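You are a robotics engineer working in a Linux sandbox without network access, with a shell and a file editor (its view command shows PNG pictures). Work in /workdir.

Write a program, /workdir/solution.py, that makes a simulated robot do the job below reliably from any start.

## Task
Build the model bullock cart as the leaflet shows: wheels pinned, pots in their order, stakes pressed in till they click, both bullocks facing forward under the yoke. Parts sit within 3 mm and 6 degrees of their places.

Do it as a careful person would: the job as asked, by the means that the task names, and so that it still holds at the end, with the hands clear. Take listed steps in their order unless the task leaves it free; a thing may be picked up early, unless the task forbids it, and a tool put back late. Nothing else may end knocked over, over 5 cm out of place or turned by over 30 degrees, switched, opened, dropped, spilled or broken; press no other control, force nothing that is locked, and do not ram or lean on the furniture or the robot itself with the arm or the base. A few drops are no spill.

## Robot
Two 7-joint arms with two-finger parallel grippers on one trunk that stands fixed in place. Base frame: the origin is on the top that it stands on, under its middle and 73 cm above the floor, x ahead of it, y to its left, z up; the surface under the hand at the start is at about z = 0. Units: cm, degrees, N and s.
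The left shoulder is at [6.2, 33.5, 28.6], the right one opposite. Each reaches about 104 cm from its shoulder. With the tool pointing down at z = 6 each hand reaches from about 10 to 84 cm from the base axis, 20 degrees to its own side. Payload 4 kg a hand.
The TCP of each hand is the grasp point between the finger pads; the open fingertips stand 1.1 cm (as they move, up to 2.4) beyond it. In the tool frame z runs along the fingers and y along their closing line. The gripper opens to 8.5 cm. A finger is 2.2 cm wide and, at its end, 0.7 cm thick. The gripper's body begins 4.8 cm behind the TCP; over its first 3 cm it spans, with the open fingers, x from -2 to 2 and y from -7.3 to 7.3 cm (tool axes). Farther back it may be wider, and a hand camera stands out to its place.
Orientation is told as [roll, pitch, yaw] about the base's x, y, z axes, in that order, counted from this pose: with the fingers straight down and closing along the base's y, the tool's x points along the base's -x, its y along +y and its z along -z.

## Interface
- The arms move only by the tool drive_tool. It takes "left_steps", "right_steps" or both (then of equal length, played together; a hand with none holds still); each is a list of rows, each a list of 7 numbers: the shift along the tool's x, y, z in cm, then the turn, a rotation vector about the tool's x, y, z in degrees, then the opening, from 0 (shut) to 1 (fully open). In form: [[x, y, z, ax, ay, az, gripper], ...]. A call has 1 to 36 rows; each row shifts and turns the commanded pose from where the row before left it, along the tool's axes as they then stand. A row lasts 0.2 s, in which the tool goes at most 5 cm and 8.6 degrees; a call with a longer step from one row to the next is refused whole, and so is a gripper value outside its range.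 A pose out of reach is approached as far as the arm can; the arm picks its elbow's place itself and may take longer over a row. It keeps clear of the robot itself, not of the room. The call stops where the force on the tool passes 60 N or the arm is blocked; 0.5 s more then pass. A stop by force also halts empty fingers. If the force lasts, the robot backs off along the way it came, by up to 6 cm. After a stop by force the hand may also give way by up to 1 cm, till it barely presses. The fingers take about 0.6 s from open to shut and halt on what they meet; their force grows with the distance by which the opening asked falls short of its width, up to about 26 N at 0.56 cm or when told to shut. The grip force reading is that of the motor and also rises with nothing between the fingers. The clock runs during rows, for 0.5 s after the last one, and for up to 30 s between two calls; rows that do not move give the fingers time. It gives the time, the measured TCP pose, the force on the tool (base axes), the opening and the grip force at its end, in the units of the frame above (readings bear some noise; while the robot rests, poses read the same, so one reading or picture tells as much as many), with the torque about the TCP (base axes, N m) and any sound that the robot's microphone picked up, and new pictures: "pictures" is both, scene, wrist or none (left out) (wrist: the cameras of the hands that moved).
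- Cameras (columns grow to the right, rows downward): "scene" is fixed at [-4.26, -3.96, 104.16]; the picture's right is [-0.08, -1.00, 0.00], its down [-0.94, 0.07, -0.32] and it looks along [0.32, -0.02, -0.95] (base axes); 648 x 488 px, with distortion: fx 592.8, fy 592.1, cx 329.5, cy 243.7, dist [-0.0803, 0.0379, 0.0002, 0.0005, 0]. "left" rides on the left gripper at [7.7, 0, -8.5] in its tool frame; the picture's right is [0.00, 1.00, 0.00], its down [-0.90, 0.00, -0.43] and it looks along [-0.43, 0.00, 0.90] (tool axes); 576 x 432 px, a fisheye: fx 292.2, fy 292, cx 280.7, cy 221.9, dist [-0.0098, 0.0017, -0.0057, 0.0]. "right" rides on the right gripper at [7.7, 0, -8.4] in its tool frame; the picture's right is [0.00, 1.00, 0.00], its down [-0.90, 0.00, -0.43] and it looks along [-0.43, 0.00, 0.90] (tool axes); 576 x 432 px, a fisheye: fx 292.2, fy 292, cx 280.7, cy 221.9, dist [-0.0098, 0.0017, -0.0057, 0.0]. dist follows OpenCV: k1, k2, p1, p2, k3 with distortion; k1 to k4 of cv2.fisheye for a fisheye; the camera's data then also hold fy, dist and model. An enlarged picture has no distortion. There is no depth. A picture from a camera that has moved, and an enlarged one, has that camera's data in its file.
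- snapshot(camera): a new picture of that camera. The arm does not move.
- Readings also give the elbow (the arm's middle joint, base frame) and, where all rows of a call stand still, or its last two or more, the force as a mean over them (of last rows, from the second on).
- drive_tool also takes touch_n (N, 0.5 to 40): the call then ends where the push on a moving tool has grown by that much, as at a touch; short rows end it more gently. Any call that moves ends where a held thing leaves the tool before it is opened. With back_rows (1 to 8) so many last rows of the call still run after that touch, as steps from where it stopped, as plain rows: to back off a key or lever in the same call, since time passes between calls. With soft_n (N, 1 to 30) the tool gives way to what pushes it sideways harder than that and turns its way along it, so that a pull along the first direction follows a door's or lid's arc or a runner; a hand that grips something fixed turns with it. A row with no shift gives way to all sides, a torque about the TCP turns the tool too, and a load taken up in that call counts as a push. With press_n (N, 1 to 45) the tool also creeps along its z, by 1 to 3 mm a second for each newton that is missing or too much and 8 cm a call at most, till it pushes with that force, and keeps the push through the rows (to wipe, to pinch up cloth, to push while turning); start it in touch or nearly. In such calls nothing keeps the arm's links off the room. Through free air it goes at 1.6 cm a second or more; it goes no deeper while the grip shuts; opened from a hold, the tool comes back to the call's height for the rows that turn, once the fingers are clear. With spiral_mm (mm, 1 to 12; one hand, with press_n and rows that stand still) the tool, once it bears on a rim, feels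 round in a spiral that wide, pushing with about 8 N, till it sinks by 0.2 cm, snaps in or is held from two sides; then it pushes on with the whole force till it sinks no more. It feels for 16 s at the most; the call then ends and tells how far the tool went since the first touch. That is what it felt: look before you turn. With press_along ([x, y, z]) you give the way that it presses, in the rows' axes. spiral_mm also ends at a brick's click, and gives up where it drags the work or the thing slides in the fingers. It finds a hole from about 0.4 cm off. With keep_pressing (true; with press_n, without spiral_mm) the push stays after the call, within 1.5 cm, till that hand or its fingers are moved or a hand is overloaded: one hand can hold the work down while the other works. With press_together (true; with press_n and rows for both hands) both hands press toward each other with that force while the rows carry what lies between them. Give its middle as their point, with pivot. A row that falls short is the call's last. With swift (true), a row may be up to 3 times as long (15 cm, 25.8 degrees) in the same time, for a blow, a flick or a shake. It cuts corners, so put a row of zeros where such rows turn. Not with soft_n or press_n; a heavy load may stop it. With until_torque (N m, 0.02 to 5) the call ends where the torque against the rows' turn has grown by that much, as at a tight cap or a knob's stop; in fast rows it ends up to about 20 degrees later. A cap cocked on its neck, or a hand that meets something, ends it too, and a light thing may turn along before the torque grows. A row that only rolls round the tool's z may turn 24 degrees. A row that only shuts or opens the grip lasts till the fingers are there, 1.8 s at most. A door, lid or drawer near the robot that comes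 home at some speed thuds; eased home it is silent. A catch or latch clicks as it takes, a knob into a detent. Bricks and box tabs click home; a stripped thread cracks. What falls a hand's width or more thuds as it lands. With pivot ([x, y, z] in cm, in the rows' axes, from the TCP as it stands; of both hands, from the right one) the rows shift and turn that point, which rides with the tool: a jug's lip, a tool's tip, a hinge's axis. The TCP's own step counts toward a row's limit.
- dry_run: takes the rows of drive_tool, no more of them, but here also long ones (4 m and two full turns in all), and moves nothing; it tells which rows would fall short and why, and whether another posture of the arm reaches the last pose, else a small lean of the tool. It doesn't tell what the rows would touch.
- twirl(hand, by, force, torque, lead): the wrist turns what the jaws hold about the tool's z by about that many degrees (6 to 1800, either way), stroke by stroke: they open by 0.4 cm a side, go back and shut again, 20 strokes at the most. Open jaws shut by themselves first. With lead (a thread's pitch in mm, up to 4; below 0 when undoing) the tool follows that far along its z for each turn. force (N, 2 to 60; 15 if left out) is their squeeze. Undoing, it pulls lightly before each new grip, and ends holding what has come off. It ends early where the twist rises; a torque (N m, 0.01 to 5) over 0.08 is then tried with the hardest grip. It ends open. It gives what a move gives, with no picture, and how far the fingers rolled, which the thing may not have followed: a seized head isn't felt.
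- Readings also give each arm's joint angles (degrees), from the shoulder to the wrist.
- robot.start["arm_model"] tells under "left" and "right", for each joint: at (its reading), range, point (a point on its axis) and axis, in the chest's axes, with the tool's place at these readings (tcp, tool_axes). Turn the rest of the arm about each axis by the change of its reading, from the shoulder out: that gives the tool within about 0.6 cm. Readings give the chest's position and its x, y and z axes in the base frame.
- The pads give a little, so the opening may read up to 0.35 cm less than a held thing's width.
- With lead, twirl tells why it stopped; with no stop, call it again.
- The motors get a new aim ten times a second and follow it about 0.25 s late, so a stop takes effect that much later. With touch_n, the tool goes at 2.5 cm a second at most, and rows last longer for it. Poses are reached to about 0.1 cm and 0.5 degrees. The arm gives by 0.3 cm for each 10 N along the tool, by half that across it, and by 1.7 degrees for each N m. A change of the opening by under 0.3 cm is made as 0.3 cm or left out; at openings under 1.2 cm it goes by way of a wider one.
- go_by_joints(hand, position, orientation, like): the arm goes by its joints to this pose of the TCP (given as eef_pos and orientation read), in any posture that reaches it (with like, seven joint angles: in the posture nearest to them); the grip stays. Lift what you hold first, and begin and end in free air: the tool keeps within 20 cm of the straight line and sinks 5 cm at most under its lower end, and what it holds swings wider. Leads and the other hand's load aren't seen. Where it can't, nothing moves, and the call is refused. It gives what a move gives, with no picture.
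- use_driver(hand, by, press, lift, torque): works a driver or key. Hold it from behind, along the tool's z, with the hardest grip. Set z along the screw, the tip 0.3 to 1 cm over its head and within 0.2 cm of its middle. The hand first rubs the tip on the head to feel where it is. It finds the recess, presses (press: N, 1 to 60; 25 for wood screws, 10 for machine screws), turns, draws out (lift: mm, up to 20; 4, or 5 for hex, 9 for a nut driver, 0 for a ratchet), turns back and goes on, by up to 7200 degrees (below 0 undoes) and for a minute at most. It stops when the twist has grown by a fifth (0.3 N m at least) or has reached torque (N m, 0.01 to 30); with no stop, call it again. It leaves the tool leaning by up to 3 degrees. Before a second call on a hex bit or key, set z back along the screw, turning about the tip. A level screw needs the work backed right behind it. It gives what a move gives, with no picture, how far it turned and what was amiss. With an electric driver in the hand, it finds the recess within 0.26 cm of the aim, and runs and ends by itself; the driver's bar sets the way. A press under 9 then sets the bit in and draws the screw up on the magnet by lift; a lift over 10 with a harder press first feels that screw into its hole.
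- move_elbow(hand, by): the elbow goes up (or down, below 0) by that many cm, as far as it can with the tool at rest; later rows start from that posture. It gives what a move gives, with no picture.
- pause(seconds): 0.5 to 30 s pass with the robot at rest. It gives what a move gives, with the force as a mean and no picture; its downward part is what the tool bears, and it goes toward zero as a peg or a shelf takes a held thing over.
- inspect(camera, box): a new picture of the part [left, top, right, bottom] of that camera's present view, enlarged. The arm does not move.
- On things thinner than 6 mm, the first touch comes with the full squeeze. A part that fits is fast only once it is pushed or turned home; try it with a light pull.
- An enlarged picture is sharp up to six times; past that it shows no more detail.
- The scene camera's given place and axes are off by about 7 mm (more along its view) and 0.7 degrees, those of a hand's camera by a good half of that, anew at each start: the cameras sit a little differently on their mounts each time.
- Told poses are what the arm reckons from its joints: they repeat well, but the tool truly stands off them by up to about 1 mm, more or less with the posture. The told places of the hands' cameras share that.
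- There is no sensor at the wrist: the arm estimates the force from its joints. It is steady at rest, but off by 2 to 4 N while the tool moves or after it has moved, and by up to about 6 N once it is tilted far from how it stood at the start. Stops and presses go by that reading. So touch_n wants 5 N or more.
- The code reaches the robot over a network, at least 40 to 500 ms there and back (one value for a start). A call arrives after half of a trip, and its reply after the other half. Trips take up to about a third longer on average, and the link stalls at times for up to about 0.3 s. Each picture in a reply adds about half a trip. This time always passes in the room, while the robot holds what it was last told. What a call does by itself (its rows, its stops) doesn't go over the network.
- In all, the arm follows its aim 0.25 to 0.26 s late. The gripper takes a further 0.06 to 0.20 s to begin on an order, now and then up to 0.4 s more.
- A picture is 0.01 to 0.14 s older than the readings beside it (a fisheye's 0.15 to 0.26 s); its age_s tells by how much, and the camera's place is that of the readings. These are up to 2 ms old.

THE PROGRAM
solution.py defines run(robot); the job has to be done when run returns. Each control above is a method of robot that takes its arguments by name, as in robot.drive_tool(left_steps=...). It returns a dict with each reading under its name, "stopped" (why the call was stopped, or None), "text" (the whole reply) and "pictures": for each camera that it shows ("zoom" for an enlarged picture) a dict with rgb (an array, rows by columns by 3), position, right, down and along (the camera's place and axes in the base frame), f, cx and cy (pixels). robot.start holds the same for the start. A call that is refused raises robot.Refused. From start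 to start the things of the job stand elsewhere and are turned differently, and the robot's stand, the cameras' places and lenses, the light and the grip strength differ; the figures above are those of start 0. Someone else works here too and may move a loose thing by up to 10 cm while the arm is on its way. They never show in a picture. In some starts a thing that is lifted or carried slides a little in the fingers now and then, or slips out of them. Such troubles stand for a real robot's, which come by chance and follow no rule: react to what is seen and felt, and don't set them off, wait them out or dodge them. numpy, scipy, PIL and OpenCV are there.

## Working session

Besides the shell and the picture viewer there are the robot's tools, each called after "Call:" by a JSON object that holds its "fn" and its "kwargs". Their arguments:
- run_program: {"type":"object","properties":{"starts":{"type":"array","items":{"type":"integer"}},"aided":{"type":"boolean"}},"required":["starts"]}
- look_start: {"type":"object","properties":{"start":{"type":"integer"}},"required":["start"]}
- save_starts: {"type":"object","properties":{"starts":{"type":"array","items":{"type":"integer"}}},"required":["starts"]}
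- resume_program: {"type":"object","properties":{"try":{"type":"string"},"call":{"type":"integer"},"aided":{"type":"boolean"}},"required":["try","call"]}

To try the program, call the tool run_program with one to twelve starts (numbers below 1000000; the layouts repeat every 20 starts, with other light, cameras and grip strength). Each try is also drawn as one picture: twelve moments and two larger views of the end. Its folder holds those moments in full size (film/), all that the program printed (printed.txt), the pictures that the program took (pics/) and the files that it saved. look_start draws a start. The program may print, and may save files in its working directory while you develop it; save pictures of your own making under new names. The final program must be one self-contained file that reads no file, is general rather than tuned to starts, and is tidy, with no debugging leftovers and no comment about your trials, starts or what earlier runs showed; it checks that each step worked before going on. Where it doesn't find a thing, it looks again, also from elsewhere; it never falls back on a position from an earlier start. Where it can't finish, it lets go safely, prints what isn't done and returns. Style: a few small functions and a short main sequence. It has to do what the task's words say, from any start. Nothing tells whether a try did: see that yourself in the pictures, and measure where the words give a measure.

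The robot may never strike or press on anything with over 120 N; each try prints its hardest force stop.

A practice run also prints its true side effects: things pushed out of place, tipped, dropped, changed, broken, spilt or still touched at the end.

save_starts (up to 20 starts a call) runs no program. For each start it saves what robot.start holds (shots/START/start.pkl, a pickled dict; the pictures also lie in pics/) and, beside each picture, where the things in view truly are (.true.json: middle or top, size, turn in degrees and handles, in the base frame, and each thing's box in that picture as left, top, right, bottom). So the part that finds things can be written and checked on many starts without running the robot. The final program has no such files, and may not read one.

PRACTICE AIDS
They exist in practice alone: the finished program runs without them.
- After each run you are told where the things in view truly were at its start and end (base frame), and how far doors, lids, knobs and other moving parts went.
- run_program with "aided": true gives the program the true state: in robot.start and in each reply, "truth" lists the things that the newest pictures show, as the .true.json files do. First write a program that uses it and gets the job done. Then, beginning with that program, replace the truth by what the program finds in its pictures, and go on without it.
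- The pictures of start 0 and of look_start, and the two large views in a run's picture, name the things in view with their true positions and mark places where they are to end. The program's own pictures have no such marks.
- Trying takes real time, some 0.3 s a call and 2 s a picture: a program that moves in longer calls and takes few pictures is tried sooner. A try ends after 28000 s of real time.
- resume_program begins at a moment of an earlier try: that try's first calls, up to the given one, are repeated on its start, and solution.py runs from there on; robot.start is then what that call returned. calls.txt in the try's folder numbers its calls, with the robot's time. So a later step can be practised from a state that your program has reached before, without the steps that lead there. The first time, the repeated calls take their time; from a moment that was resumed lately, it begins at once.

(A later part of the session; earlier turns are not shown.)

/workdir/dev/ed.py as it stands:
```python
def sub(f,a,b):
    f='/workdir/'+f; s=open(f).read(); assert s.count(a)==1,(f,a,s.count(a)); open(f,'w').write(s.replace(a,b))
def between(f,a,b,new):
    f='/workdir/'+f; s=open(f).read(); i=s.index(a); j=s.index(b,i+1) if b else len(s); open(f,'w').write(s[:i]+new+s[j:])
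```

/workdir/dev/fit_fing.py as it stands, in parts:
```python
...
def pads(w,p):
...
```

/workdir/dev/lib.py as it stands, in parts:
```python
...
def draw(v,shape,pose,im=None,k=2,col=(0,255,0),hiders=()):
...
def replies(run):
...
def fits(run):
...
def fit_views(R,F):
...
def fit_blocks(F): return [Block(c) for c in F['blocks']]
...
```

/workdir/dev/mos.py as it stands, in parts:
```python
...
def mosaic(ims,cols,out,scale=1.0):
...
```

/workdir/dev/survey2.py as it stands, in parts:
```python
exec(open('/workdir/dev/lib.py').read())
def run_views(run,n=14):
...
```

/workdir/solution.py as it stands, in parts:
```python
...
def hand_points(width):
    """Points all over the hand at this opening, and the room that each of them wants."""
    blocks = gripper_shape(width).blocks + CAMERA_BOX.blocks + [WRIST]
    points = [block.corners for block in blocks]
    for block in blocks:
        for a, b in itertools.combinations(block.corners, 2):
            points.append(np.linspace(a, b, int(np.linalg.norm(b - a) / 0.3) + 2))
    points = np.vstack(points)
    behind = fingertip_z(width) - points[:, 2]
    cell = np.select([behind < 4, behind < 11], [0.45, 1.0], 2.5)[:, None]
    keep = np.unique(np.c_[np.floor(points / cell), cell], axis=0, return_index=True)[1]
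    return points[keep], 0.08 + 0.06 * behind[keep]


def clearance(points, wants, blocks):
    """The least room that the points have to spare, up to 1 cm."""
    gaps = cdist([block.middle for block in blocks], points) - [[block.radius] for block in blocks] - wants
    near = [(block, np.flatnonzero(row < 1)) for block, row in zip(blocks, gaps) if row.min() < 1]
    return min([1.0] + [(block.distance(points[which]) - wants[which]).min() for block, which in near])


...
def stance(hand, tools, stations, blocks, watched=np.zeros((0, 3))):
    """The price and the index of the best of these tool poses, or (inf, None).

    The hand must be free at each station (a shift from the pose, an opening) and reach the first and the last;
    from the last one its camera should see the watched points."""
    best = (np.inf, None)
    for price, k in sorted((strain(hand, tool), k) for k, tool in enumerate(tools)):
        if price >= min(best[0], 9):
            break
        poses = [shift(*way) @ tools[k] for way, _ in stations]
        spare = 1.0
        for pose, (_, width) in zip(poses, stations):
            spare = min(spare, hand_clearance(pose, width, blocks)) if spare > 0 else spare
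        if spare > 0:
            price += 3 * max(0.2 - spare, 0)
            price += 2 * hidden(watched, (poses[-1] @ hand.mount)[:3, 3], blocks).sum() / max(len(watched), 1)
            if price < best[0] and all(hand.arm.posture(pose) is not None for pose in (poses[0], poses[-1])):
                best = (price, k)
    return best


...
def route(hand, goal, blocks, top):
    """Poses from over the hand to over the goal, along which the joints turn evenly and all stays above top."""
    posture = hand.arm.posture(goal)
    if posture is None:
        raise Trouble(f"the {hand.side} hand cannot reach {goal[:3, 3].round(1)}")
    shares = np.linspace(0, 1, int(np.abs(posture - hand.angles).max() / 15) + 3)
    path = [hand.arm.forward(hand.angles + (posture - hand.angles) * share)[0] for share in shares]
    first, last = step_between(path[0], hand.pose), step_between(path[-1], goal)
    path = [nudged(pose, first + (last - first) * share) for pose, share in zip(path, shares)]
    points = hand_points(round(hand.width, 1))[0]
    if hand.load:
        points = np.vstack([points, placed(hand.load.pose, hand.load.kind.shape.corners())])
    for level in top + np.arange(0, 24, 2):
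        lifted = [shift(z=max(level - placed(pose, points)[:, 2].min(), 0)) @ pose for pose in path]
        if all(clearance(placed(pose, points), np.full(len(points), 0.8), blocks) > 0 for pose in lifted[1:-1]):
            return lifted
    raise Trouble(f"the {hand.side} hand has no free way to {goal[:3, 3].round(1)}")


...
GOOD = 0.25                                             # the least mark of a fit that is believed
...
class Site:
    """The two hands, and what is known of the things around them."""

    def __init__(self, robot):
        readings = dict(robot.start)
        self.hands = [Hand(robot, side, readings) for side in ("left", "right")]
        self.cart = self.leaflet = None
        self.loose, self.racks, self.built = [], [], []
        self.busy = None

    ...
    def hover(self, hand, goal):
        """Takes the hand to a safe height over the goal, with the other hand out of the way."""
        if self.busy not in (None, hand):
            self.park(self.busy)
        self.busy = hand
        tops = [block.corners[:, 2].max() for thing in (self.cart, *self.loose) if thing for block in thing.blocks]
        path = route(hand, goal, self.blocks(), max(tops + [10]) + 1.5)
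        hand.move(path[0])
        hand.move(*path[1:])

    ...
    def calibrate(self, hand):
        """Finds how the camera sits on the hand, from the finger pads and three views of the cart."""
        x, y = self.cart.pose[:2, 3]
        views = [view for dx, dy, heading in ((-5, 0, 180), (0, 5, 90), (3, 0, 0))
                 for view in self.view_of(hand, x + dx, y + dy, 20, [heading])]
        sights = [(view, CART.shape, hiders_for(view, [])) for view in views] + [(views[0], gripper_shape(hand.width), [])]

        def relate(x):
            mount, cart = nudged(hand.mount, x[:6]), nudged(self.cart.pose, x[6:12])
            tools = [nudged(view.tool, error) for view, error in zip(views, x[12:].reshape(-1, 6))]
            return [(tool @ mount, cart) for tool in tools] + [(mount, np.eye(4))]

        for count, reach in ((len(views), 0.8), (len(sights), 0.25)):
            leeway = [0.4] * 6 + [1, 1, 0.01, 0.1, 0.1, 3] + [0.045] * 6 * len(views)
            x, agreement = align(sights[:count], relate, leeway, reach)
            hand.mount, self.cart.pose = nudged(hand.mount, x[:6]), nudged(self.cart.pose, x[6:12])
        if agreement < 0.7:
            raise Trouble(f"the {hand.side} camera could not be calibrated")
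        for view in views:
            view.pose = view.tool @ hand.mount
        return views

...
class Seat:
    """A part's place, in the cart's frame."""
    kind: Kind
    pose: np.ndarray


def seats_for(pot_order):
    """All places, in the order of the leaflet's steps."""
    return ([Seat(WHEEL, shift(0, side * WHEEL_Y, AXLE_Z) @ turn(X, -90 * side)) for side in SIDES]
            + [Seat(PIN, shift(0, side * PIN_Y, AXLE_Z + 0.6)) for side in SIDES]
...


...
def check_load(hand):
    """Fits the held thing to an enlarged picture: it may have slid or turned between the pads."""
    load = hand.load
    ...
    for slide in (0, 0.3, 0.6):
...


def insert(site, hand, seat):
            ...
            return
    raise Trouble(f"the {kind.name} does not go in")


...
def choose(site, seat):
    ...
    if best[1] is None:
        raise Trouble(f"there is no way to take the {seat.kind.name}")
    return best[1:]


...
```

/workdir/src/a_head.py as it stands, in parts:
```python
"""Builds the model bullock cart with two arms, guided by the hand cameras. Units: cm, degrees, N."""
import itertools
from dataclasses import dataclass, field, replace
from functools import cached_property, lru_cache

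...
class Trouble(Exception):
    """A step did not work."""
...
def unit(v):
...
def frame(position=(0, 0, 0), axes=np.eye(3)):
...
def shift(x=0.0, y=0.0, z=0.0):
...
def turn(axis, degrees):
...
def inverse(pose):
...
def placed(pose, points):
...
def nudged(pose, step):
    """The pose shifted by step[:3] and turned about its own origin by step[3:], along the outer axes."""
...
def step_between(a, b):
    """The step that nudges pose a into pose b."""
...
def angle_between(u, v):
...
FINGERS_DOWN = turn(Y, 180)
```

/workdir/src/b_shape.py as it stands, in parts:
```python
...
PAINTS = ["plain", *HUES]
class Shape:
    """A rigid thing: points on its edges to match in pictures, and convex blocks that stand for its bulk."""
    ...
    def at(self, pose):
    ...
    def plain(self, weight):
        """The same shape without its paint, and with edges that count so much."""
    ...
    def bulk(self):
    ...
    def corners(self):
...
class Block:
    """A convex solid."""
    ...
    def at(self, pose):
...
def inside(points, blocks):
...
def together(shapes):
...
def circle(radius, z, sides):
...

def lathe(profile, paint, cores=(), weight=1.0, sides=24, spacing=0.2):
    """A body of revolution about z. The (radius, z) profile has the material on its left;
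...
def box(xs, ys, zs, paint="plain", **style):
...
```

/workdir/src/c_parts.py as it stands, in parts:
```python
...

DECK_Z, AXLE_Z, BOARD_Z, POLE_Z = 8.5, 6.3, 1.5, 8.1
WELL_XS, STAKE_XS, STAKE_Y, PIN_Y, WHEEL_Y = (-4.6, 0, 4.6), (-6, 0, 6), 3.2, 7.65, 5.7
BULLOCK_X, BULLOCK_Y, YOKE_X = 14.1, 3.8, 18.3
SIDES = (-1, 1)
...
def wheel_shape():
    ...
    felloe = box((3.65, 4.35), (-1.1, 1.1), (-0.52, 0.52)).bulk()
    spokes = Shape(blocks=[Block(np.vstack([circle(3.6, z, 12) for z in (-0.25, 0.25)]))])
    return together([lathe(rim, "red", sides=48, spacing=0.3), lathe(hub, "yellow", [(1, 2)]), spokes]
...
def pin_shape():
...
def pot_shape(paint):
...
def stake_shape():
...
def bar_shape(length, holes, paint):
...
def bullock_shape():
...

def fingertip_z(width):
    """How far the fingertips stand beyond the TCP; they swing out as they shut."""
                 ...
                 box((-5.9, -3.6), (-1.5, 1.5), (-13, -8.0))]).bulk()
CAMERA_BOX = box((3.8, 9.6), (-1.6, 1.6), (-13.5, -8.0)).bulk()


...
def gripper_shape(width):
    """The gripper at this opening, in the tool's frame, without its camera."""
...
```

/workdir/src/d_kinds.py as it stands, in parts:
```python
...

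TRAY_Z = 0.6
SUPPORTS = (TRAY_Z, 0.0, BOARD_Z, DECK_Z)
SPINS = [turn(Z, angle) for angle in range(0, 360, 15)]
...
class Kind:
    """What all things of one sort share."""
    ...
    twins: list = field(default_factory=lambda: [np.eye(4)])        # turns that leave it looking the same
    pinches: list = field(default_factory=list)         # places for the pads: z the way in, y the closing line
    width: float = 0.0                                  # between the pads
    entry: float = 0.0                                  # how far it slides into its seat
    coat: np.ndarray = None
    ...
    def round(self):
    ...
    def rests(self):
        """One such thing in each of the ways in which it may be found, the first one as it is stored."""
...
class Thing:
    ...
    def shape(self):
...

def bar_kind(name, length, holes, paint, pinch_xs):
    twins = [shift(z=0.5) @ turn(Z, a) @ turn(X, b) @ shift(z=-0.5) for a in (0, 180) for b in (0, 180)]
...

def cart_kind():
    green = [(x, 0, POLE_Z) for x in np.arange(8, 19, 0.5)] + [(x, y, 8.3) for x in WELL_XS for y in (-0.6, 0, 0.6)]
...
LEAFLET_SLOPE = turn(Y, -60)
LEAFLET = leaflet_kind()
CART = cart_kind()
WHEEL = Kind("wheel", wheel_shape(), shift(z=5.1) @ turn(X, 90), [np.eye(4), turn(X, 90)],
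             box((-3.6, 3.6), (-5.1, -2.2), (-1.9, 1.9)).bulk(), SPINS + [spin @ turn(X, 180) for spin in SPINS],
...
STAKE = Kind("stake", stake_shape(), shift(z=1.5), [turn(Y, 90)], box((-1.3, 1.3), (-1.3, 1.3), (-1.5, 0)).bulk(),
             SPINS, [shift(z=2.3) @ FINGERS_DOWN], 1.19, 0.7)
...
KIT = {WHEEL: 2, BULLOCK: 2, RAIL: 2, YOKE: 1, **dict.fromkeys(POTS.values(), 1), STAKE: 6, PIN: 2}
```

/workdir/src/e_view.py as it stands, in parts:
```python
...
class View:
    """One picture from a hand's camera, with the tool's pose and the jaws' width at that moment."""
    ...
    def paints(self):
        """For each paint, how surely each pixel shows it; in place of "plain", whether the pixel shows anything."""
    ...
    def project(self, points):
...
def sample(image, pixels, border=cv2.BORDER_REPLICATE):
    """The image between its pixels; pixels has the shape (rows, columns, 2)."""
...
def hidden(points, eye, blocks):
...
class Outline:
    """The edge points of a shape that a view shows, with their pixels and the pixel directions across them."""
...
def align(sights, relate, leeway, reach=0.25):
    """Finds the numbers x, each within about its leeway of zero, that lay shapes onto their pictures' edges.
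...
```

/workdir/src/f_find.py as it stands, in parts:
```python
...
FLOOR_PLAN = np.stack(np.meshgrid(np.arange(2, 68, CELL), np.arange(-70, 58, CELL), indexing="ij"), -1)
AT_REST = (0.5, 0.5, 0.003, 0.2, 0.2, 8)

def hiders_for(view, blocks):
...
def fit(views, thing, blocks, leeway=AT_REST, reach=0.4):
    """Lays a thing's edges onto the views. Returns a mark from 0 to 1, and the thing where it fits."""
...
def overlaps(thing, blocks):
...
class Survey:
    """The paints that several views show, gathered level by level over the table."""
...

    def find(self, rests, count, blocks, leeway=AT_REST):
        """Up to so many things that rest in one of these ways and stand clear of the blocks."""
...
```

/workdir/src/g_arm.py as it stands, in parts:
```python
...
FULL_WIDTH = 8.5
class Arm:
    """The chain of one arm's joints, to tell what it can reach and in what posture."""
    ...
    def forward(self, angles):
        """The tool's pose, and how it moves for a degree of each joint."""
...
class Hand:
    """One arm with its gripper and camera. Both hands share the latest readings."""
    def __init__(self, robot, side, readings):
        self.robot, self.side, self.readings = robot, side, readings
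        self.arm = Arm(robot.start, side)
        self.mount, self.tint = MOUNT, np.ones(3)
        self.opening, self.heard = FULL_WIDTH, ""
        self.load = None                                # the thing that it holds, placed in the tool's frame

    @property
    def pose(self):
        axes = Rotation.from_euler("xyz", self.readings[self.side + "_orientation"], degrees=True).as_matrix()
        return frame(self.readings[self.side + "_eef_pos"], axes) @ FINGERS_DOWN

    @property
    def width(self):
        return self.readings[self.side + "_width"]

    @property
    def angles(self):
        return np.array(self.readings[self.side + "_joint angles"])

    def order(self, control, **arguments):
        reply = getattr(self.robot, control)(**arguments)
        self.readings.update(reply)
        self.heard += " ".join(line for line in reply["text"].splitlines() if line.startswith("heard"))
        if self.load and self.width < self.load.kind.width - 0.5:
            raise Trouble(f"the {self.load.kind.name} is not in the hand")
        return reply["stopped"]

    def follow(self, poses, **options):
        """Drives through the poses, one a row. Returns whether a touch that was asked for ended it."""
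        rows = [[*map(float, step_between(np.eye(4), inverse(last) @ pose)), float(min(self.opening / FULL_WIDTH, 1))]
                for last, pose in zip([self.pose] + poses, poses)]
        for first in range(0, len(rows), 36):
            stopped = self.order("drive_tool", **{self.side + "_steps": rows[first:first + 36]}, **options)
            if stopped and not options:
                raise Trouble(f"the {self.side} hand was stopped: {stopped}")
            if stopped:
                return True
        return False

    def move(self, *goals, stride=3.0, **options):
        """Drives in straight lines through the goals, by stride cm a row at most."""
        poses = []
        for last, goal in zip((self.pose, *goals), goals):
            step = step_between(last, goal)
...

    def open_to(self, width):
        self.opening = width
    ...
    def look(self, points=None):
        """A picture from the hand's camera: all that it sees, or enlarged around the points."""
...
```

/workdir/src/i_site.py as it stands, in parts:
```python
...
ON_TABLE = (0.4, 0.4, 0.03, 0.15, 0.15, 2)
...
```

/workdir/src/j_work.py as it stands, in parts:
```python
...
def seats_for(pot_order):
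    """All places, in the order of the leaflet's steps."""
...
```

View /workdir/v/a.png

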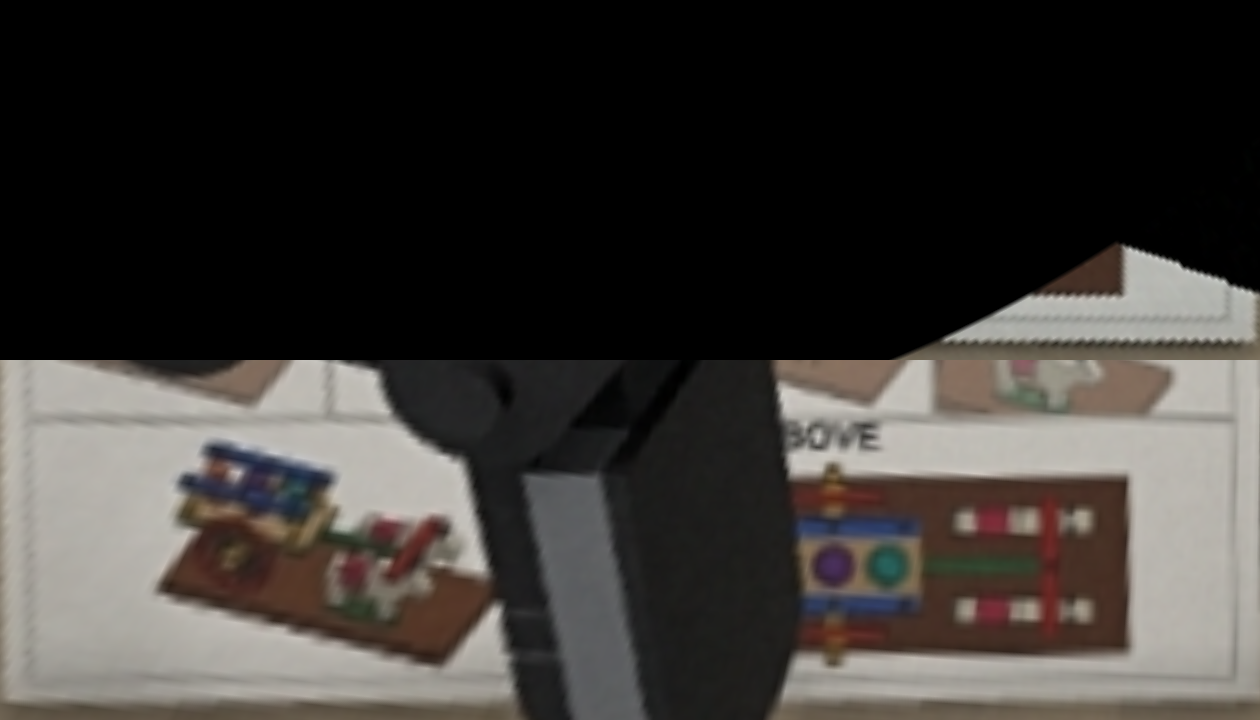

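```bash
cd /workdir && cat > dev/cartmark.py <<'E'
exec(open('/workdir/dev/lib.py').read())
import re
rng=np.random.default_rng(0)
seats=seats_for(("orange","purple","teal")); rows={}
for run in sys.argv[1:]:
    R=replies(run); FF=fits(run)
    starts=[int(l.split()[-1]) for l in open(glob.glob(f'/workdir/runs/{run}*/log.txt')[0]) if l.startswith('== fill')]
    for F in FF:
        if F['kind']!='cart': continue
        k=sum(s<F['call'] for s in starts)-1
        if k in (1,3,5,8,9,11): continue
        ex=together(s.kind.shape.plain(0.5 if s.kind is STAKE else 0.2).at(s.pose) for s in seats[:k])
        v=fit_views(R,F); B=fit_blocks(F)
        t=Thing(CART,F['before'],ex); o=Outline(v[0],t.shape,t.pose,hiders_for(v[0],B))
        a=rng.uniform(0,6.3); m2=fit(v,replace(t,pose=shift(*(rng.uniform(1.5,7)*np.array([np.cos(a),np.sin(a)])))@t.pose),B,ON_TABLE,0.3)[0]
        rows.setdefault(seats[k].kind.name,[]).append((F['mark'],m2,o.weights.sum()))
for k,r in rows.items():
    r=np.array(r); print('%-11s'%k,len(r),'true',np.sort(r[:,0])[:4],'med %.2f'%np.median(r[:,0]),'moved',np.sort(r[:,1])[-3:],'med %.2f'%np.median(r[:,1]),'weight',np.sort(r[:,2])[:2])
E
python3 dev/cartmark.py 014_start6 014_start7 013_start0; for r in 014_start6 014_start7 013_start0; do grep -h "fit " runs/$r/log.txt | grep -v "fit cart" | awk '{k=$2; m=($3=="mark")?$4:$5; a[k]=a[k]" "m} END{for(k in a) print k, a[k]}' | cut -c1-170; done | sort | head -30
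```

```text
bullock  0.69 0.41 0.46 0.47 0.44 0.28 0.30 0.29 0.24 0.40 0.66 0.40 0.45 0.48 0.47 0.47 0.56 0.55 0.55 0.77
linchpin  0.81 0.58 0.59 0.56 0.49 0.65 0.66 0.64 0.54 0.49 0.86 0.75 0.75 0.76 0.25 0.51 0.54 0.47 0.15 0.32
linchpin  0.85 0.49 0.50 0.52 0.51 0.55 0.57 0.58 0.44 0.47 0.88 0.77 0.78 0.78 0.13 0.48 0.50 0.39 0.13 0.31
orange  0.52 0.31 0.31 0.31 0.31 0.29 0.21 0.23 0.23 0.29
orange  0.59 0.40 0.43 0.42 0.41 0.37 0.42 0.42 0.20 0.37
purple  0.67 0.47 0.38 0.46 0.47 0.49 0.33 0.50 0.33 0.57
purple  0.74 0.47 0.46 0.47 0.45 0.44 0.46 0.46 0.29 0.63
rail  0.93 0.56 0.64 0.64 0.46 0.57 0.63 0.63 0.44 0.72 0.96 0.53 0.58 0.58 0.31 0.57 0.62 0.62 0.34 0.75
rail  0.93 0.62 0.65 0.66 0.66 0.62 0.67 0.68 0.68
stake  0.62 0.44 0.46 0.44 0.42 0.31 0.32 0.15 0.16 0.59 0.64 0.41 0.42 0.23 0.22 0.14 0.12 0.11 0.10 0.34 0.65 0.48 0.51 0.52 0.41 0.31 0.19 0.18 0.19 0.47 0.67 0.46 0.4
stake  0.63 0.55 0.56 0.56 0.39 0.39 0.39 0.19 0.22 0.63 0.66 0.59 0.59 0.60 0.22 0.31 0.30 0.23 0.21 0.36 0.63 0.61 0.62 0.62 0.38 0.49 0.49 0.49 0.37 0.56 0.66 0.56 0.5
teal  0.71 0.49 0.50 0.49 0.49 0.48 0.48 0.47 0.38 0.65
teal  0.79 0.51 0.57 0.57 0.56 0.55 0.56 0.56 0.34 0.64
wheel  0.76 0.56 0.58 0.59 0.59 0.60 0.60 0.61 0.63 0.60 0.73 0.62 0.65 0.66 0.67 0.68 0.69 0.70 0.70 0.63
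wheel  0.82 0.60 0.61 0.62 0.63 0.64 0.64 0.65 0.65 0.57 0.73 0.60 0.63 0.62 0.62 0.68 0.69 0.69 0.69 0.60
yoke  0.66Traceback (most recent call last):
  File "/workdir/dev/cartmark.py", line 6, in <module>
    R=replies(run); FF=fits(run)
  File "<string>", line 61, in replies
IndexError: list index out of range
grep: runs/013_start0/log.txt: No such file or directory
```

```bash
cd /workdir && ls runs/013_start0 runs/012_start1 | head -20; python3 dev/cartmark.py 014_start6 014_start7 014_start2 014_start4
```

```text
runs/012_start1:
calls.txt
film
film.png
fits.pkl
log.txt
pics
printed.txt
replies.pkl
solution.py

runs/013_start0:
calls.txt
film
film.png
pics
printed.txt
solution.py
wheel       16 true [0.9  0.9  0.91 0.91] med 0.93 moved [0.29 0.3  0.31] med 0.24 weight [421.87 448.1 ]
linchpin    12 true [0.81 0.85 0.85 0.91] med 0.92 moved [0.27 0.28 0.37] med 0.23 weight [405.79 515.78]
orange pot  12 true [0.6  0.66 0.69 0.74] med 0.82 moved [0.26 0.27 0.32] med 0.24 weight [366.47 381.84]
teal pot    12 true [0.63 0.72 0.74 0.74] med 0.82 moved [0.26 0.28 0.29] med 0.25 weight [415.85 434.72]
stake       27 true [0.62 0.74 0.75 0.77] med 0.84 moved [0.35 0.42 0.44] med 0.24 weight [303.24 340.65]
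rail        9 true [0.34 0.52 0.55 0.63] med 0.63 moved [0.23 0.27 0.31] med 0.22 weight [261.09 287.83]
bullock     6 true [0.6  0.68 0.73 0.82] med 0.77 moved [0.26 0.33 0.38] med 0.26 weight [211.91 236.52]
```

```bash
cd /workdir && python3 - <<'E'
exec(open('/workdir/dev/lib.py').read())
seats=seats_for(("orange","purple","teal")); run='014_start6'
R=replies(run); FF=[F for F in fits(run) if F['kind']=='cart'][-2:]
ims=[]
for F in FF:
    ex=together(s.kind.shape.plain(0.5 if s.kind is STAKE else 0.2).at(s.pose) for s in seats[:13])
    v=fit_views(R,F)[0]; t=Thing(CART,F['after'],ex); print(F['mark'],step_between(F['before'],F['after']))
    ims.append(draw(v,t.shape,t.pose,k=2,hiders=hiders_for(v,fit_blocks(F)))[100:800,200:950])
mosaic(ims,2,'v/a.png')
E
```

```text
0.6337036246038112 [ 0.01 -0.04 -0.03 -0.02 -0.04  0.12]
0.3439681346860021 [-0.11  0.07  0.01 -0.07 -0.01 -1.21]
```

View /workdir/v/a.png

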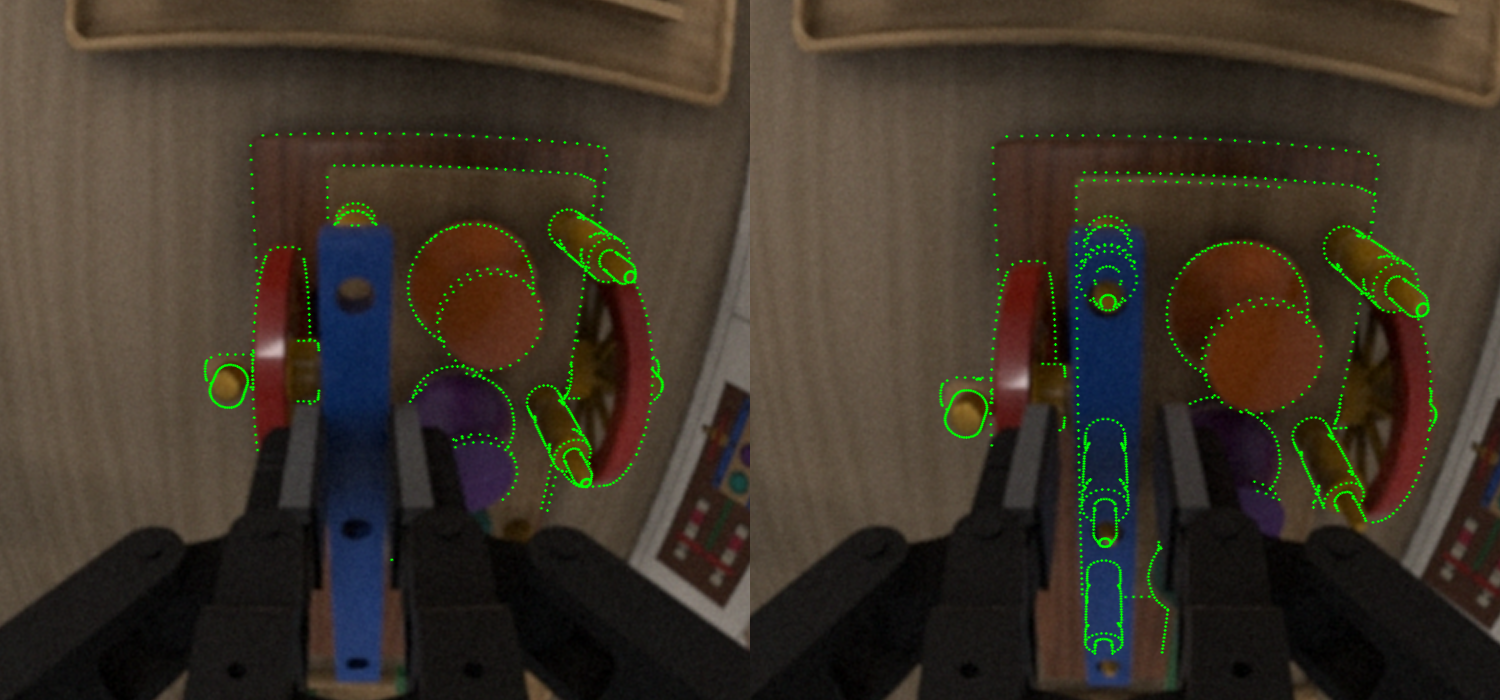

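```bash
cd /workdir && cp -r src /tmp/src_014 && python3 - <<'E'
exec(open('dev/ed.py').read())
# ---------------- shapes of further things
sub('src/c_parts.py','def fingertip_z(width):','''def tray_shape():
    long_side, short_side = (box((-half, half), (-0.22, 0.22), (0, 1.6), spacing=0.6) for half in (14.4, 10.4))
    corner = long_side.at(shift(y=10.2)) + short_side.at(shift(x=14.2) @ turn(Z, 90))
    return corner + corner.at(turn(Z, 180)) + box((-14, 14), (-10, 10), (0, TRAY_Z)).bulk()


def fingertip_z(width):''')
sub('src/c_parts.py','DECK_Z, AXLE_Z, BOARD_Z, POLE_Z = 8.5, 6.3, 1.5, 8.1','TRAY_Z, BOARD_Z, AXLE_Z, POLE_Z, DECK_Z = 0.6, 1.5, 6.3, 8.1, 8.5')
sub('src/d_kinds.py','TRAY_Z = 0.6\n','')
between('src/d_kinds.py','    pinches: list','    entry: float','''    pinches: list = field(default_factory=list)         # where the pads may hold it while it goes into its seat
    rescues: list = field(default_factory=list)         # where else, to lift it when it has fallen
''')
between('src/d_kinds.py','def bar_kind','def cart_kind','''def pinch(width, x=0.0, z=0.0, roll=0.0):
    """A place for the pads (its z is the way in, its y the closing line), and the thing's width there."""
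    return shift(x, 0, z) @ turn(X, roll) @ FINGERS_DOWN, width


def bar_kind(name, length, holes, paint, pinch_xs):
    twins = [shift(z=0.5) @ turn(Z, a) @ turn(X, b) @ shift(z=-0.5) for a in (0, 180) for b in (0, 180)]
    rescues = [pinch(width, x, 0.5, roll) for x in (3, 0, length / 2 - 0.8) for width, roll in ((1.0, 90), (1.4, 0))]
    return Kind(name, bar_shape(length, holes, paint), shift(z=TRAY_Z), [np.eye(4), turn(X, 90)], twins=twins,
                pinches=[pinch(1.4, x, 0.9) for x in pinch_xs], rescues=rescues, entry=1.3 if len(holes) > 1 else 1.6)


def pot_kind(paint):
    return Kind(paint + " pot", pot_shape(paint), shift(z=TRAY_Z), [np.eye(4), turn(Y, 77), turn(Y, 101), turn(Y, 180)],
                twins=SPINS, pinches=[pinch(2.5, z=4.75)], rescues=[pinch(3.5, z=2.2), pinch(2.5, z=0.2)], entry=0.8)


''')
between('src/d_kinds.py','WHEEL = Kind','KIT = ','''TRAY = Kind("tray", tray_shape(), np.eye(4), coat=np.zeros((0, 5)))
WHEEL = Kind("wheel", wheel_shape(), shift(z=5.1) @ turn(X, 90), [turn(X, 10), turn(X, 90)],
             box((-4, 4), (-5.1, -2.2), (-1.2, 1.2)).bulk(), SPINS + [spin @ turn(X, 180) for spin in SPINS],
             [(shift(x=4.1) @ turn(Y, -90) @ turn(Z, 90), 1.0)], [pinch(2.2, z=0.9)], 4.1)
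PIN = Kind("linchpin", pin_shape(), shift(z=2.4), [turn(Y, 90), turn(Y, 180)],
           box((-1.1, 1.1), (-1.1, 1.1), (-2.4, 0)).bulk(), SPINS, [pinch(1.19, z=0.9)], [pinch(0.4, z=-1.3)], 1.6)
STAKE = Kind("stake", stake_shape(), shift(z=1.5), [turn(Y, 90)], box((-1.2, 1.2), (-1.2, 1.2), (-1.5, 0)).bulk(),
             SPINS, [pinch(1.19, z=2.3)], [pinch(1.19, z=0.2), pinch(1.19, z=0.8)], 0.7)
POTS = {paint: pot_kind(paint) for paint in ("orange", "purple", "teal")}
RAIL = bar_kind("rail", 14.4, STAKE_XS, "blue", (2.3, 6.4))
YOKE = bar_kind("yoke", 11.6, [0], "red", [0])
BULLOCK = Kind("bullock", bullock_shape(), shift(z=TRAY_Z), [np.eye(4), turn(X, 90), turn(X, -90)],
               pinches=[pinch(2.0, x, z) for x, z in ((-0.6, 5.7), (2.4, 6.2), (4.3, 5.7))],
               rescues=[pinch(3.35, -0.3, 4.65, roll) for roll in (90, -90)], entry=1.1)
''')
# ---------------- finding
sub('src/f_find.py','AT_REST = (0.5, 0.5, 0.003, 0.2, 0.2, 8)','''GOOD = 0.25                                             # the least mark by which a thing counts as found
AT_REST, TUMBLED = (0.5, 0.5, 0.003, 0.2, 0.2, 8), (0.7, 0.7, 0.7, 15, 15, 12)          # leeways: x, y, z, turns''')
between('src/f_find.py','    def find(self',None,'''    def find(self, rests, count, blocks):
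        """Up to so many things that rest in one of these ways and stand clear of the blocks."""
        hints = sorted((hint for rest in rests for hint in self.hints(rest)), key=lambda hint: -hint[0])
        free = [thing for _, thing in hints if not overlaps(thing, blocks)][:6 * count + 2 * len(rests)]
        fits = [fit(self.views, hint, blocks) for hint in free]
        if len(rests) > 1:
            fits += [(mark / 1.15, thing) for mark, thing in (fit(self.views, hint, blocks, TUMBLED, 0.6) for hint in free)]
        things = []
        for mark, thing in sorted(fits, key=lambda pair: -pair[0]):
            if mark > GOOD and len(things) < count and not overlaps(thing, blocks):
                things.append(thing)
                blocks = blocks + thing.blocks
        return things


def read_pot_order(view, leaflet):
    """The pots' paints from rear to front in the leaflet's plan, where they show as discs in line with the pole."""
    step, pitch = 0.1, 18
    sheet = np.stack(np.meshgrid(np.arange(1.5, 10, step), np.arange(-20, 20, step), [0], indexing="ij"), -1)[:, :, 0]
    pixels = view.project(placed(leaflet.pose @ LEAFLET_SLOPE, sheet))
    shown = {paint: cv2.GaussianBlur(sample(view.paints[PAINTS.index(paint)], pixels, cv2.BORDER_CONSTANT), (0, 0), blur)
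             for paint, blur in (*((paint, 3) for paint in POTS), ("green", 1))}
    marks = {order: max(np.min([np.roll(shown[paint], way * pitch * k, 1) for k, paint in enumerate((*order, "green"))],
                               axis=0).max() for way in SIDES) for order in itertools.permutations(POTS)}
    best, second = sorted(marks, key=marks.get, reverse=True)[:2]
    return best if marks[best] > 0.15 + 2 * marks[second] else None
''')
# ---------------- hand
between('src/g_arm.py','        self.opening, self.heard','    def follow','''        self.opening, self.heard = FULL_WIDTH, ""
        self.load, self.span = None, 0.0                # the held thing, placed in the tool's frame, and its width
        self.origin = None                              # where the tool took it
        self.mishaps = []                               # tool poses at which something went wrong

    @property
    def pose(self):
        axes = Rotation.from_euler("xyz", self.readings[self.side + "_orientation"], degrees=True).as_matrix()
        return frame(self.readings[self.side + "_eef_pos"], axes) @ FINGERS_DOWN

    @property
    def width(self):
        return self.readings[self.side + "_width"]

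    @property
    def angles(self):
        return np.array(self.readings[self.side + "_joint angles"])

    @property
    def push(self):
        """How hard the tool bears down."""
        return self.readings[self.side + "_ft_force"][2]

    @property
    def held(self):
        return replace(self.load, pose=self.pose @ self.load.pose)

    @property
    def blocks(self):
        return hand_blocks(self.pose, self.width) + (self.held.blocks if self.load else [])

    def order(self, control, **arguments):
        """Calls a control and makes sure that a held thing is still there. Returns why it was stopped, if so."""
        try:
            reply = getattr(self.robot, control)(**arguments)
        except self.robot.Refused as refusal:
            raise Trouble(f"the {self.side} arm refused a move: {refusal}") from None
        self.readings.update(reply)
        self.heard += " ".join(line for line in reply["text"].splitlines() if line.startswith("heard"))
        if self.load and self.width < max(self.span - 0.5, self.span / 2):
            name = self.load.kind.name
            self.load, self.span = self.load if self.width > 0.2 else None, self.width
            raise Trouble(f"the {name} slipped from the {self.side} hand's grip")
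        return reply["stopped"]

''')
sub('src/g_arm.py','    def open_to(self, width):','''    def swing(self, goal):
        """Goes to the goal by the joints, into the posture with the elbow up."""
        orientation = Rotation.from_matrix((goal @ FINGERS_DOWN)[:3, :3]).as_euler("xyz", degrees=True)
        self.order("go_by_joints", hand=self.side, position=goal[:3, 3].tolist(), orientation=orientation.tolist(),
                   like=self.arm.posture(goal).tolist())

    def open_to(self, width):''')
sub('src/c_parts.py','''CAMERA_BOX = box((3.8, 9.6), (-1.6, 1.6), (-13.5, -8.0)).bulk()
''','''CAMERA_AND_WRIST = box((3.8, 9.6), (-1.6, 1.6), (-13.5, -8.0)).blocks + [column(4.8, -36, -19)]
''')
open('src/c_parts.py','a').write('''

def hand_blocks(tool, width):
    return [block.at(tool) for block in gripper_shape(round(width, 1)).blocks + CAMERA_AND_WRIST]
''')
sub('src/b_shape.py','def lathe(','''def column(radius, low, high):
    return Block(np.vstack([circle(radius, z, 12) for z in (low, high)]))


def lathe(''')
sub('src/c_parts.py','Shape(blocks=[Block(np.vstack([circle(3.6, z, 12) for z in (-0.25, 0.25)]))])','Shape(blocks=[column(3.6, -0.25, 0.25)])')
E
cat > src/h_plan.py <<'E'


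# ---------------------------------------------------------------- planning

ROOM = [column(5, 0, top).at(shift(x, y)) for x, y, top in ((6.2, 33.5, 35), (6.2, -33.5, 35), (0, 0, 100))]
ROOM += box((-20, 120), (-99, 99), (-5, 0)).blocks
PLAY, RELEASE = 1.3, 0.8                                # how much wider than a thing the jaws open to take and to leave it
NOTHING = np.zeros((0, 3))


@dataclass(eq=False)
class Grip:
    """A way to hold a thing."""
    pose: np.ndarray                                    # of the tool, in the thing's frame
    width: float
    price: float = 0.0
    slant: bool = False                                 # whether the hand comes in along its fingers, not from above

    def backed(self, tool, gap):
        return tool @ shift(z=-gap) if self.slant else shift(z=gap) @ tool

    def turned(self, twin):
        return replace(self, pose=twin @ self.pose)


@dataclass
class Way:
    """A hand and a grip for a task, with the price of using them."""
    price: float = np.inf
    hand: Hand = None
    grip: Grip = None


def cheapest(ways):
    return min(ways, key=lambda way: way.price, default=Way())


@lru_cache(None)
def hand_points(width):
    """Points all over the hand at this opening, and the room that each of them wants."""
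    blocks = hand_blocks(np.eye(4), width)
    points = [block.corners for block in blocks]
    for block in blocks:
        for a, b in itertools.combinations(block.corners, 2):
            points.append(np.linspace(a, b, int(np.linalg.norm(b - a) / 0.3) + 2))
    points = np.vstack(points)
    behind = fingertip_z(width) - points[:, 2]
    cell = np.select([behind < 4, behind < 11], [0.45, 1.0], 2.5)[:, None]
    keep = np.unique(np.c_[np.floor(points / cell), cell], axis=0, return_index=True)[1]
    return points[keep], 0.08 + 0.06 * behind[keep]


def clearance(points, wants, blocks):
    """The least room that the points have to spare, up to 1 cm."""
    gaps = cdist([block.middle for block in blocks], points) - [[block.radius] for block in blocks] - wants
    near = [(block, np.flatnonzero(row < 1)) for block, row in zip(blocks, gaps) if row.min() < 1]
    return min([1.0] + [(block.distance(points[which]) - wants[which]).min() for block, which in near])


def hand_clearance(tool, width, blocks):
    points, wants = hand_points(round(width, 1))
    return clearance(placed(tool, points), wants, blocks)


def strain(hand, tool):
    """A rough price of a tool pose: for its tilt, its reach, a camera facing the shoulder, and mishaps nearby."""
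    outward = tool[:3, 3] - hand.arm.wrist_length * tool[:3, 2] - hand.arm.shoulder
    reach = np.linalg.norm(outward)
    twist = angle_between(tool[:3, 0] * [1, 1, 0], outward * [1, 1, 0])
    excess = np.array([(29 - reach) / 3, (reach - 55) / 20, (-tool[1, 3] * hand.sign - 12) / 15]).clip(0)
    mishaps = sum((np.abs(step_between(tool, pose)) < [2, 2, 3, 8, 8, 8]).all() for pose in hand.mishaps)
    return (angle_between(tool[:3, 2], -Z) / 35) ** 2 + (twist / 170) ** 4 + excess @ excess + mishaps


def stance(hand, tools, stations, blocks):
    """The price and the index of the best of these tool poses, or (inf, None).

    stations(tool) lists where the hand must be free: (pose, opening, points that its camera should see from there).
    The arm must reach the first and the last."""
    best = (np.inf, None)
    for price, k in sorted((strain(hand, tool), k) for k, tool in enumerate(tools)):
        if price >= min(best[0], 9):
            break
        stops, spare = stations(tools[k]), 1.0
        for pose, width, _ in stops:
            spare = min(spare, hand_clearance(pose, width, blocks)) if spare > 0 else spare
        if spare > 0:
            price += 3 * max(0.2 - spare, 0) + 2.5 * sum(hidden(watched, (pose @ hand.mount)[:3, 3], blocks).mean()
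                                                         for pose, _, watched in stops if len(watched))
            if price < best[0] and all(hand.arm.posture(stops[end][0]) is not None for end in (0, -1)):
                best = (price, k)
    return best


@lru_cache
def grips(kind, rescue=False):
    """The grips that suit a kind of thing, cheapest first."""
    found = []
    leans = range(-180, 180, 15) if rescue else range(-60, 61, 15)
    for (rank, (place, width)), side, lean, bite, aside in itertools.product(
            enumerate(kind.rescues if rescue else kind.pinches), (0,) if kind.round else (0, 180), leans,
            (1.0, 0.7, 0.45), (0,) if rescue else (0, -0.5, 0.5)):
        pose = place @ turn(Z, side) @ turn(Y, lean) @ shift(aside, 0, bite - fingertip_z(width))
        price = 0.6 * (1 - bite + abs(aside)) + (0.2 * rank if rescue else 0.7 * rank + (lean / 60) ** 2)
        if hand_clearance(pose, width + RELEASE, kind.shape.blocks) > 0:
            found.append(Grip(pose, width, price, rescue))
    return sorted(found, key=lambda grip: grip.price)


def taking(hand, thing, grip, blocks, twins=None):
    """The best way to take a thing with this grip or one of its twins."""
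    coat, twins = thing.coat[::3, :3], twins or thing.kind.twins

    def stations(tool):
        return [(tool, grip.width + PLAY, NOTHING), (tool, grip.width + RELEASE, NOTHING),
                (grip.backed(tool, 2), grip.width + PLAY, NOTHING), (grip.backed(tool, 5), grip.width + PLAY, coat)]

    price, k = stance(hand, [thing.pose @ twin @ grip.pose for twin in twins], stations,
                      blocks + thing.extra.at(thing.pose).blocks)
    return Way(price + grip.price, hand, grip.turned(twins[k or 0]))


def setting(hand, kind, home, grip, blocks):
    """The best way to bring a thing that is held with this grip to its home pose; the grip comes back as a twin."""
    start, coat = shift(*home[:3, 2] * (kind.entry + 0.5)), placed(home, kind.coat[::3, :3])
    free = coat[~inside(coat, blocks)]

    def stations(tool):
        return [(tool, grip.width, NOTHING), (tool, grip.width + RELEASE, free),
                (shift(z=3) @ tool, grip.width + RELEASE, NOTHING), ((tool + start @ tool) / 2, grip.width, NOTHING),
                (shift(z=4) @ start @ tool, grip.width, NOTHING), (start @ tool, grip.width, placed(start, free))]

    price, k = stance(hand, [home @ twin @ grip.pose for twin in kind.twins], stations, blocks)
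    return Way(price, hand, grip.turned(kind.twins[k or 0]))


def direct_way(hands, thing, home, blocks):
    """The cheapest way to bring a thing home in one grip."""
    best = Way()
    for grip, hand in itertools.product(grips(thing.kind), hands):
        if grip.price + 0.3 < best.price:
            way = taking(hand, thing, grip, blocks)
            if way.price < best.price:
                way.price += setting(hand, thing.kind, home, grip, blocks).price
                best = cheapest([best, way])
    return best


def apart(held, grip):
    """Whether one hand can come in with the grip while the other holds the thing, and that one then draw back."""
    return 75 < angle_between(held.pose[:3, 2], grip.pose[:3, 2]) < 140 and all(
        hand_clearance(mover.pose @ shift(z=-gap), mover.width + play, hand_blocks(other.pose, other.width)) > 0.05
        for mover, other, play in ((grip, held, PLAY), (held, grip, RELEASE)) for gap in (0, 2.5))


def meetings(giver, held, grip):
    """Poses of a thing at which the hand that holds it and the one that takes it slant down from their own sides."""
    down, across = (unit(held.pose[:3, 2] + sign * grip.pose[:3, 2]) for sign in (1, -1))
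    axes = np.array([giver.sign * X, -giver.sign * Y, -Z]).T @ np.array([np.cross(across, down), across, down])
    return [shift(x, 0, z) @ turn(Z, heading) @ frame(axes=axes)
            for z in (17, 22, 28) for x in (26, 32) for heading in (0, -20, 20)]


def handover(giver, taker, kind, held, home, blocks):
    """How the other hand can take a held thing over and bring it home: its way, and the thing's pose meanwhile."""
    best, place = Way(), None
    for grip in grips(kind):
        if grip.price >= best.price - 4:
            break
        twins = [twin for twin in kind.twins[::1 + 2 * kind.round] if apart(held, grip.turned(twin))]
        price = setting(taker, kind, home, grip, blocks).price if twins else np.inf
        options = [(strain(giver, pose @ held.pose) + strain(taker, pose @ twin @ grip.pose) + pose[2, 3] / 30, pose, twin)
                   for twin in twins if price < np.inf for pose in meetings(giver, held, grip.turned(twin))]
        for _, pose, twin in sorted(options, key=lambda option: option[0])[:12]:
            tool = pose @ held.pose
            way = taking(taker, Thing(kind, pose), replace(grip, slant=True), blocks + hand_blocks(tool, held.width), [twin])
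            way.price += price + stance(giver, [tool], lambda at: [(at @ shift(z=-gap), held.width + RELEASE, NOTHING)
                                                                   for gap in (0, 5)], blocks)[0]
            if way.price < best.price:
                best, place = way, pose
    return best, place


def rescue_way(hands, thing, home, blocks):
    """The cheapest way to lift a thing so that the other hand can take it over and bring it home."""
    ways = sorted((taking(hand, thing, grip, blocks) for grip in grips(thing.kind, True) for hand in hands),
                  key=lambda way: way.price)
    return next((way for way in ways[:16] if way.price < np.inf and handover(
        way.hand, hands[way.hand is hands[0]], thing.kind, way.grip, home, blocks)[1] is not None), Way())


def route(hand, goal, blocks, floor):
    """Poses from over the hand to over the goal: the joints turn evenly, and all stays clear and above the floor."""
    posture = hand.arm.posture(goal)
    if posture is None:
        raise Trouble(f"the {hand.side} hand cannot reach {goal[:3, 3].round(1)}")
    distance = np.linalg.norm(goal[:3, 3] - hand.pose[:3, 3])
    shares = np.linspace(0, 1, int(max(np.abs(posture - hand.angles).max() / 7, distance / 2.4)) + 2)
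    path = [hand.arm.forward(hand.angles + (posture - hand.angles) * share)[0] for share in shares]
    first, last = step_between(path[0], hand.pose), step_between(path[-1], goal)
    path = [nudged(pose, first + (last - first) * share) for pose, share in zip(path, shares)]
    points = np.vstack([hand_points(round(width, 1))[0] for width in (hand.width, hand.span if hand.load else hand.opening)]
                       + [placed(hand.load.pose, hand.load.kind.shape.points[::5]) if hand.load else NOTHING])
    lifts = []
    for pose in path:
        cloud = placed(pose, points)
        heights = max(floor - cloud[:, 2].min(), 0) + np.arange(0, 26, 1.0)
        lifts.append(next((lift for lift in heights if clearance(cloud + lift * Z, np.full(len(cloud), 1.2), blocks) > 0), None))
    if None in lifts:
        raise Trouble(f"the {hand.side} hand has no free way to {goal[:3, 3].round(1)}")
    return [shift(z=lift) @ pose for lift, pose in zip(maximum_filter(lifts, 5), path)]
E
python3 - <<'E'
exec(open('/workdir/dev/ed.py').read())
sub('src/g_arm.py','        self.arm = Arm(robot.start, side)\n','        self.arm, self.sign = Arm(robot.start, side), 1 if side == "left" else -1\n')
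E
cat > src/i_site.py <<'E'


# ---------------------------------------------------------------- the work place

ON_TABLE, SEATED = (0.4, 0.4, 0.03, 0.15, 0.15, 2), (0.1, 0.1, 0.05, 3, 3, 3)


def downward(x, y, z, heading=0.0):
    return shift(x, y, z) @ turn(Z, heading) @ FINGERS_DOWN


class Site:
    """The two hands, and what is known of the things around them."""

    def __init__(self, robot):
        readings = dict(robot.start)
        self.hands = [Hand(robot, side, readings) for side in ("left", "right")]
        self.busy = None                                # the hand that is out over the work
        self.cart = self.leaflet = None
        self.fixed, self.loose, self.built = list(ROOM), [], []

    @property
    def middle(self):
        return placed(self.cart.pose, (8.5, 0, 0)) if self.cart else np.array([30.0, 0, 0])

    def blocks(self, *but):
        things = [thing for thing in (self.cart, self.leaflet, *self.loose) if thing and thing not in but]
        return self.fixed + [block for thing in things for block in thing.blocks]

    def other(self, hand):
        return self.hands[hand is self.hands[0]]

    def home(self, seat):
        return self.cart.pose @ seat.pose

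    def model(self, seats):
        """The cart with the parts of these seats on it."""
        parts = (seat.kind.shape.plain(0.5 if seat.kind is STAKE else 0.2).at(seat.pose) for seat in seats)
        return replace(self.cart, extra=together(parts))

    def record(self, seats):
        self.built, self.cart = seats, self.model(seats)

    def hover(self, hand, goal):
        """Takes the hand to a safe height over the goal, with the other hand out of the way."""
        if self.busy not in (None, hand):
            self.park(self.busy)
        self.busy = hand
        path = route(hand, goal, self.blocks() + self.other(hand).blocks, 4 if hand.load else 10.5)
        hand.move(path[0])
        hand.move(*path[1:])

    def go(self, hand, goal):
        self.hover(hand, goal)
        hand.move(goal)

    def park(self, hand):
        self.hover(hand, downward(28, self.middle[1] + 38 * hand.sign, 34, 180))
        self.busy = None

    def view_from(self, hands, tools, watched=NOTHING):
        """A picture from the best of these tool poses, in a list that is empty if no hand can get there."""
        options = [(*stance(hand, tools, lambda tool: [(tool, FULL_WIDTH, watched)], self.blocks()), hand) for hand in hands]
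        _, k, hand = min(options, key=lambda option: option[0] + 0.7 * (option[2] is not self.busy))
        if k is None:
            return []
        hand.opening = hand.opening if hand.load else FULL_WIDTH
        self.go(hand, tools[k])
        return [hand.look()]

    def views_of(self, point, headings=(0, 120, 240), hands=None):
        """Pictures of a place from several sides."""
        return [view for heading in headings for view in self.view_from(hands or self.hands, [
            shift(*point) @ turn(Z, heading + aside) @ turn(Y, lean) @ downward(-3, 0, distance)
            for distance in (16, 23) for aside in (0, -30, 30) for lean in (0, -20, 20)], np.array([point]))]

    def first_look(self):
        """Finds the cart and the leaflet from high above, and each camera's colour cast from the bare wood."""
        views = []
        for x, spread in ((38, 26), (30, 18), (42, 34)):
            for hand in self.hands:
                hand.move(shift(z=max(34 - hand.pose[2, 3], 0)) @ hand.pose)
                hand.swing(shift(x, spread * hand.sign - 8, 35) @ turn(Y, 14) @ FINGERS_DOWN)
                views.append(hand.look())
                hand.tint = views[-1].tint = np.median(views[-1].rgb[30:230, 130:450], axis=(0, 1))
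            survey = Survey(views)
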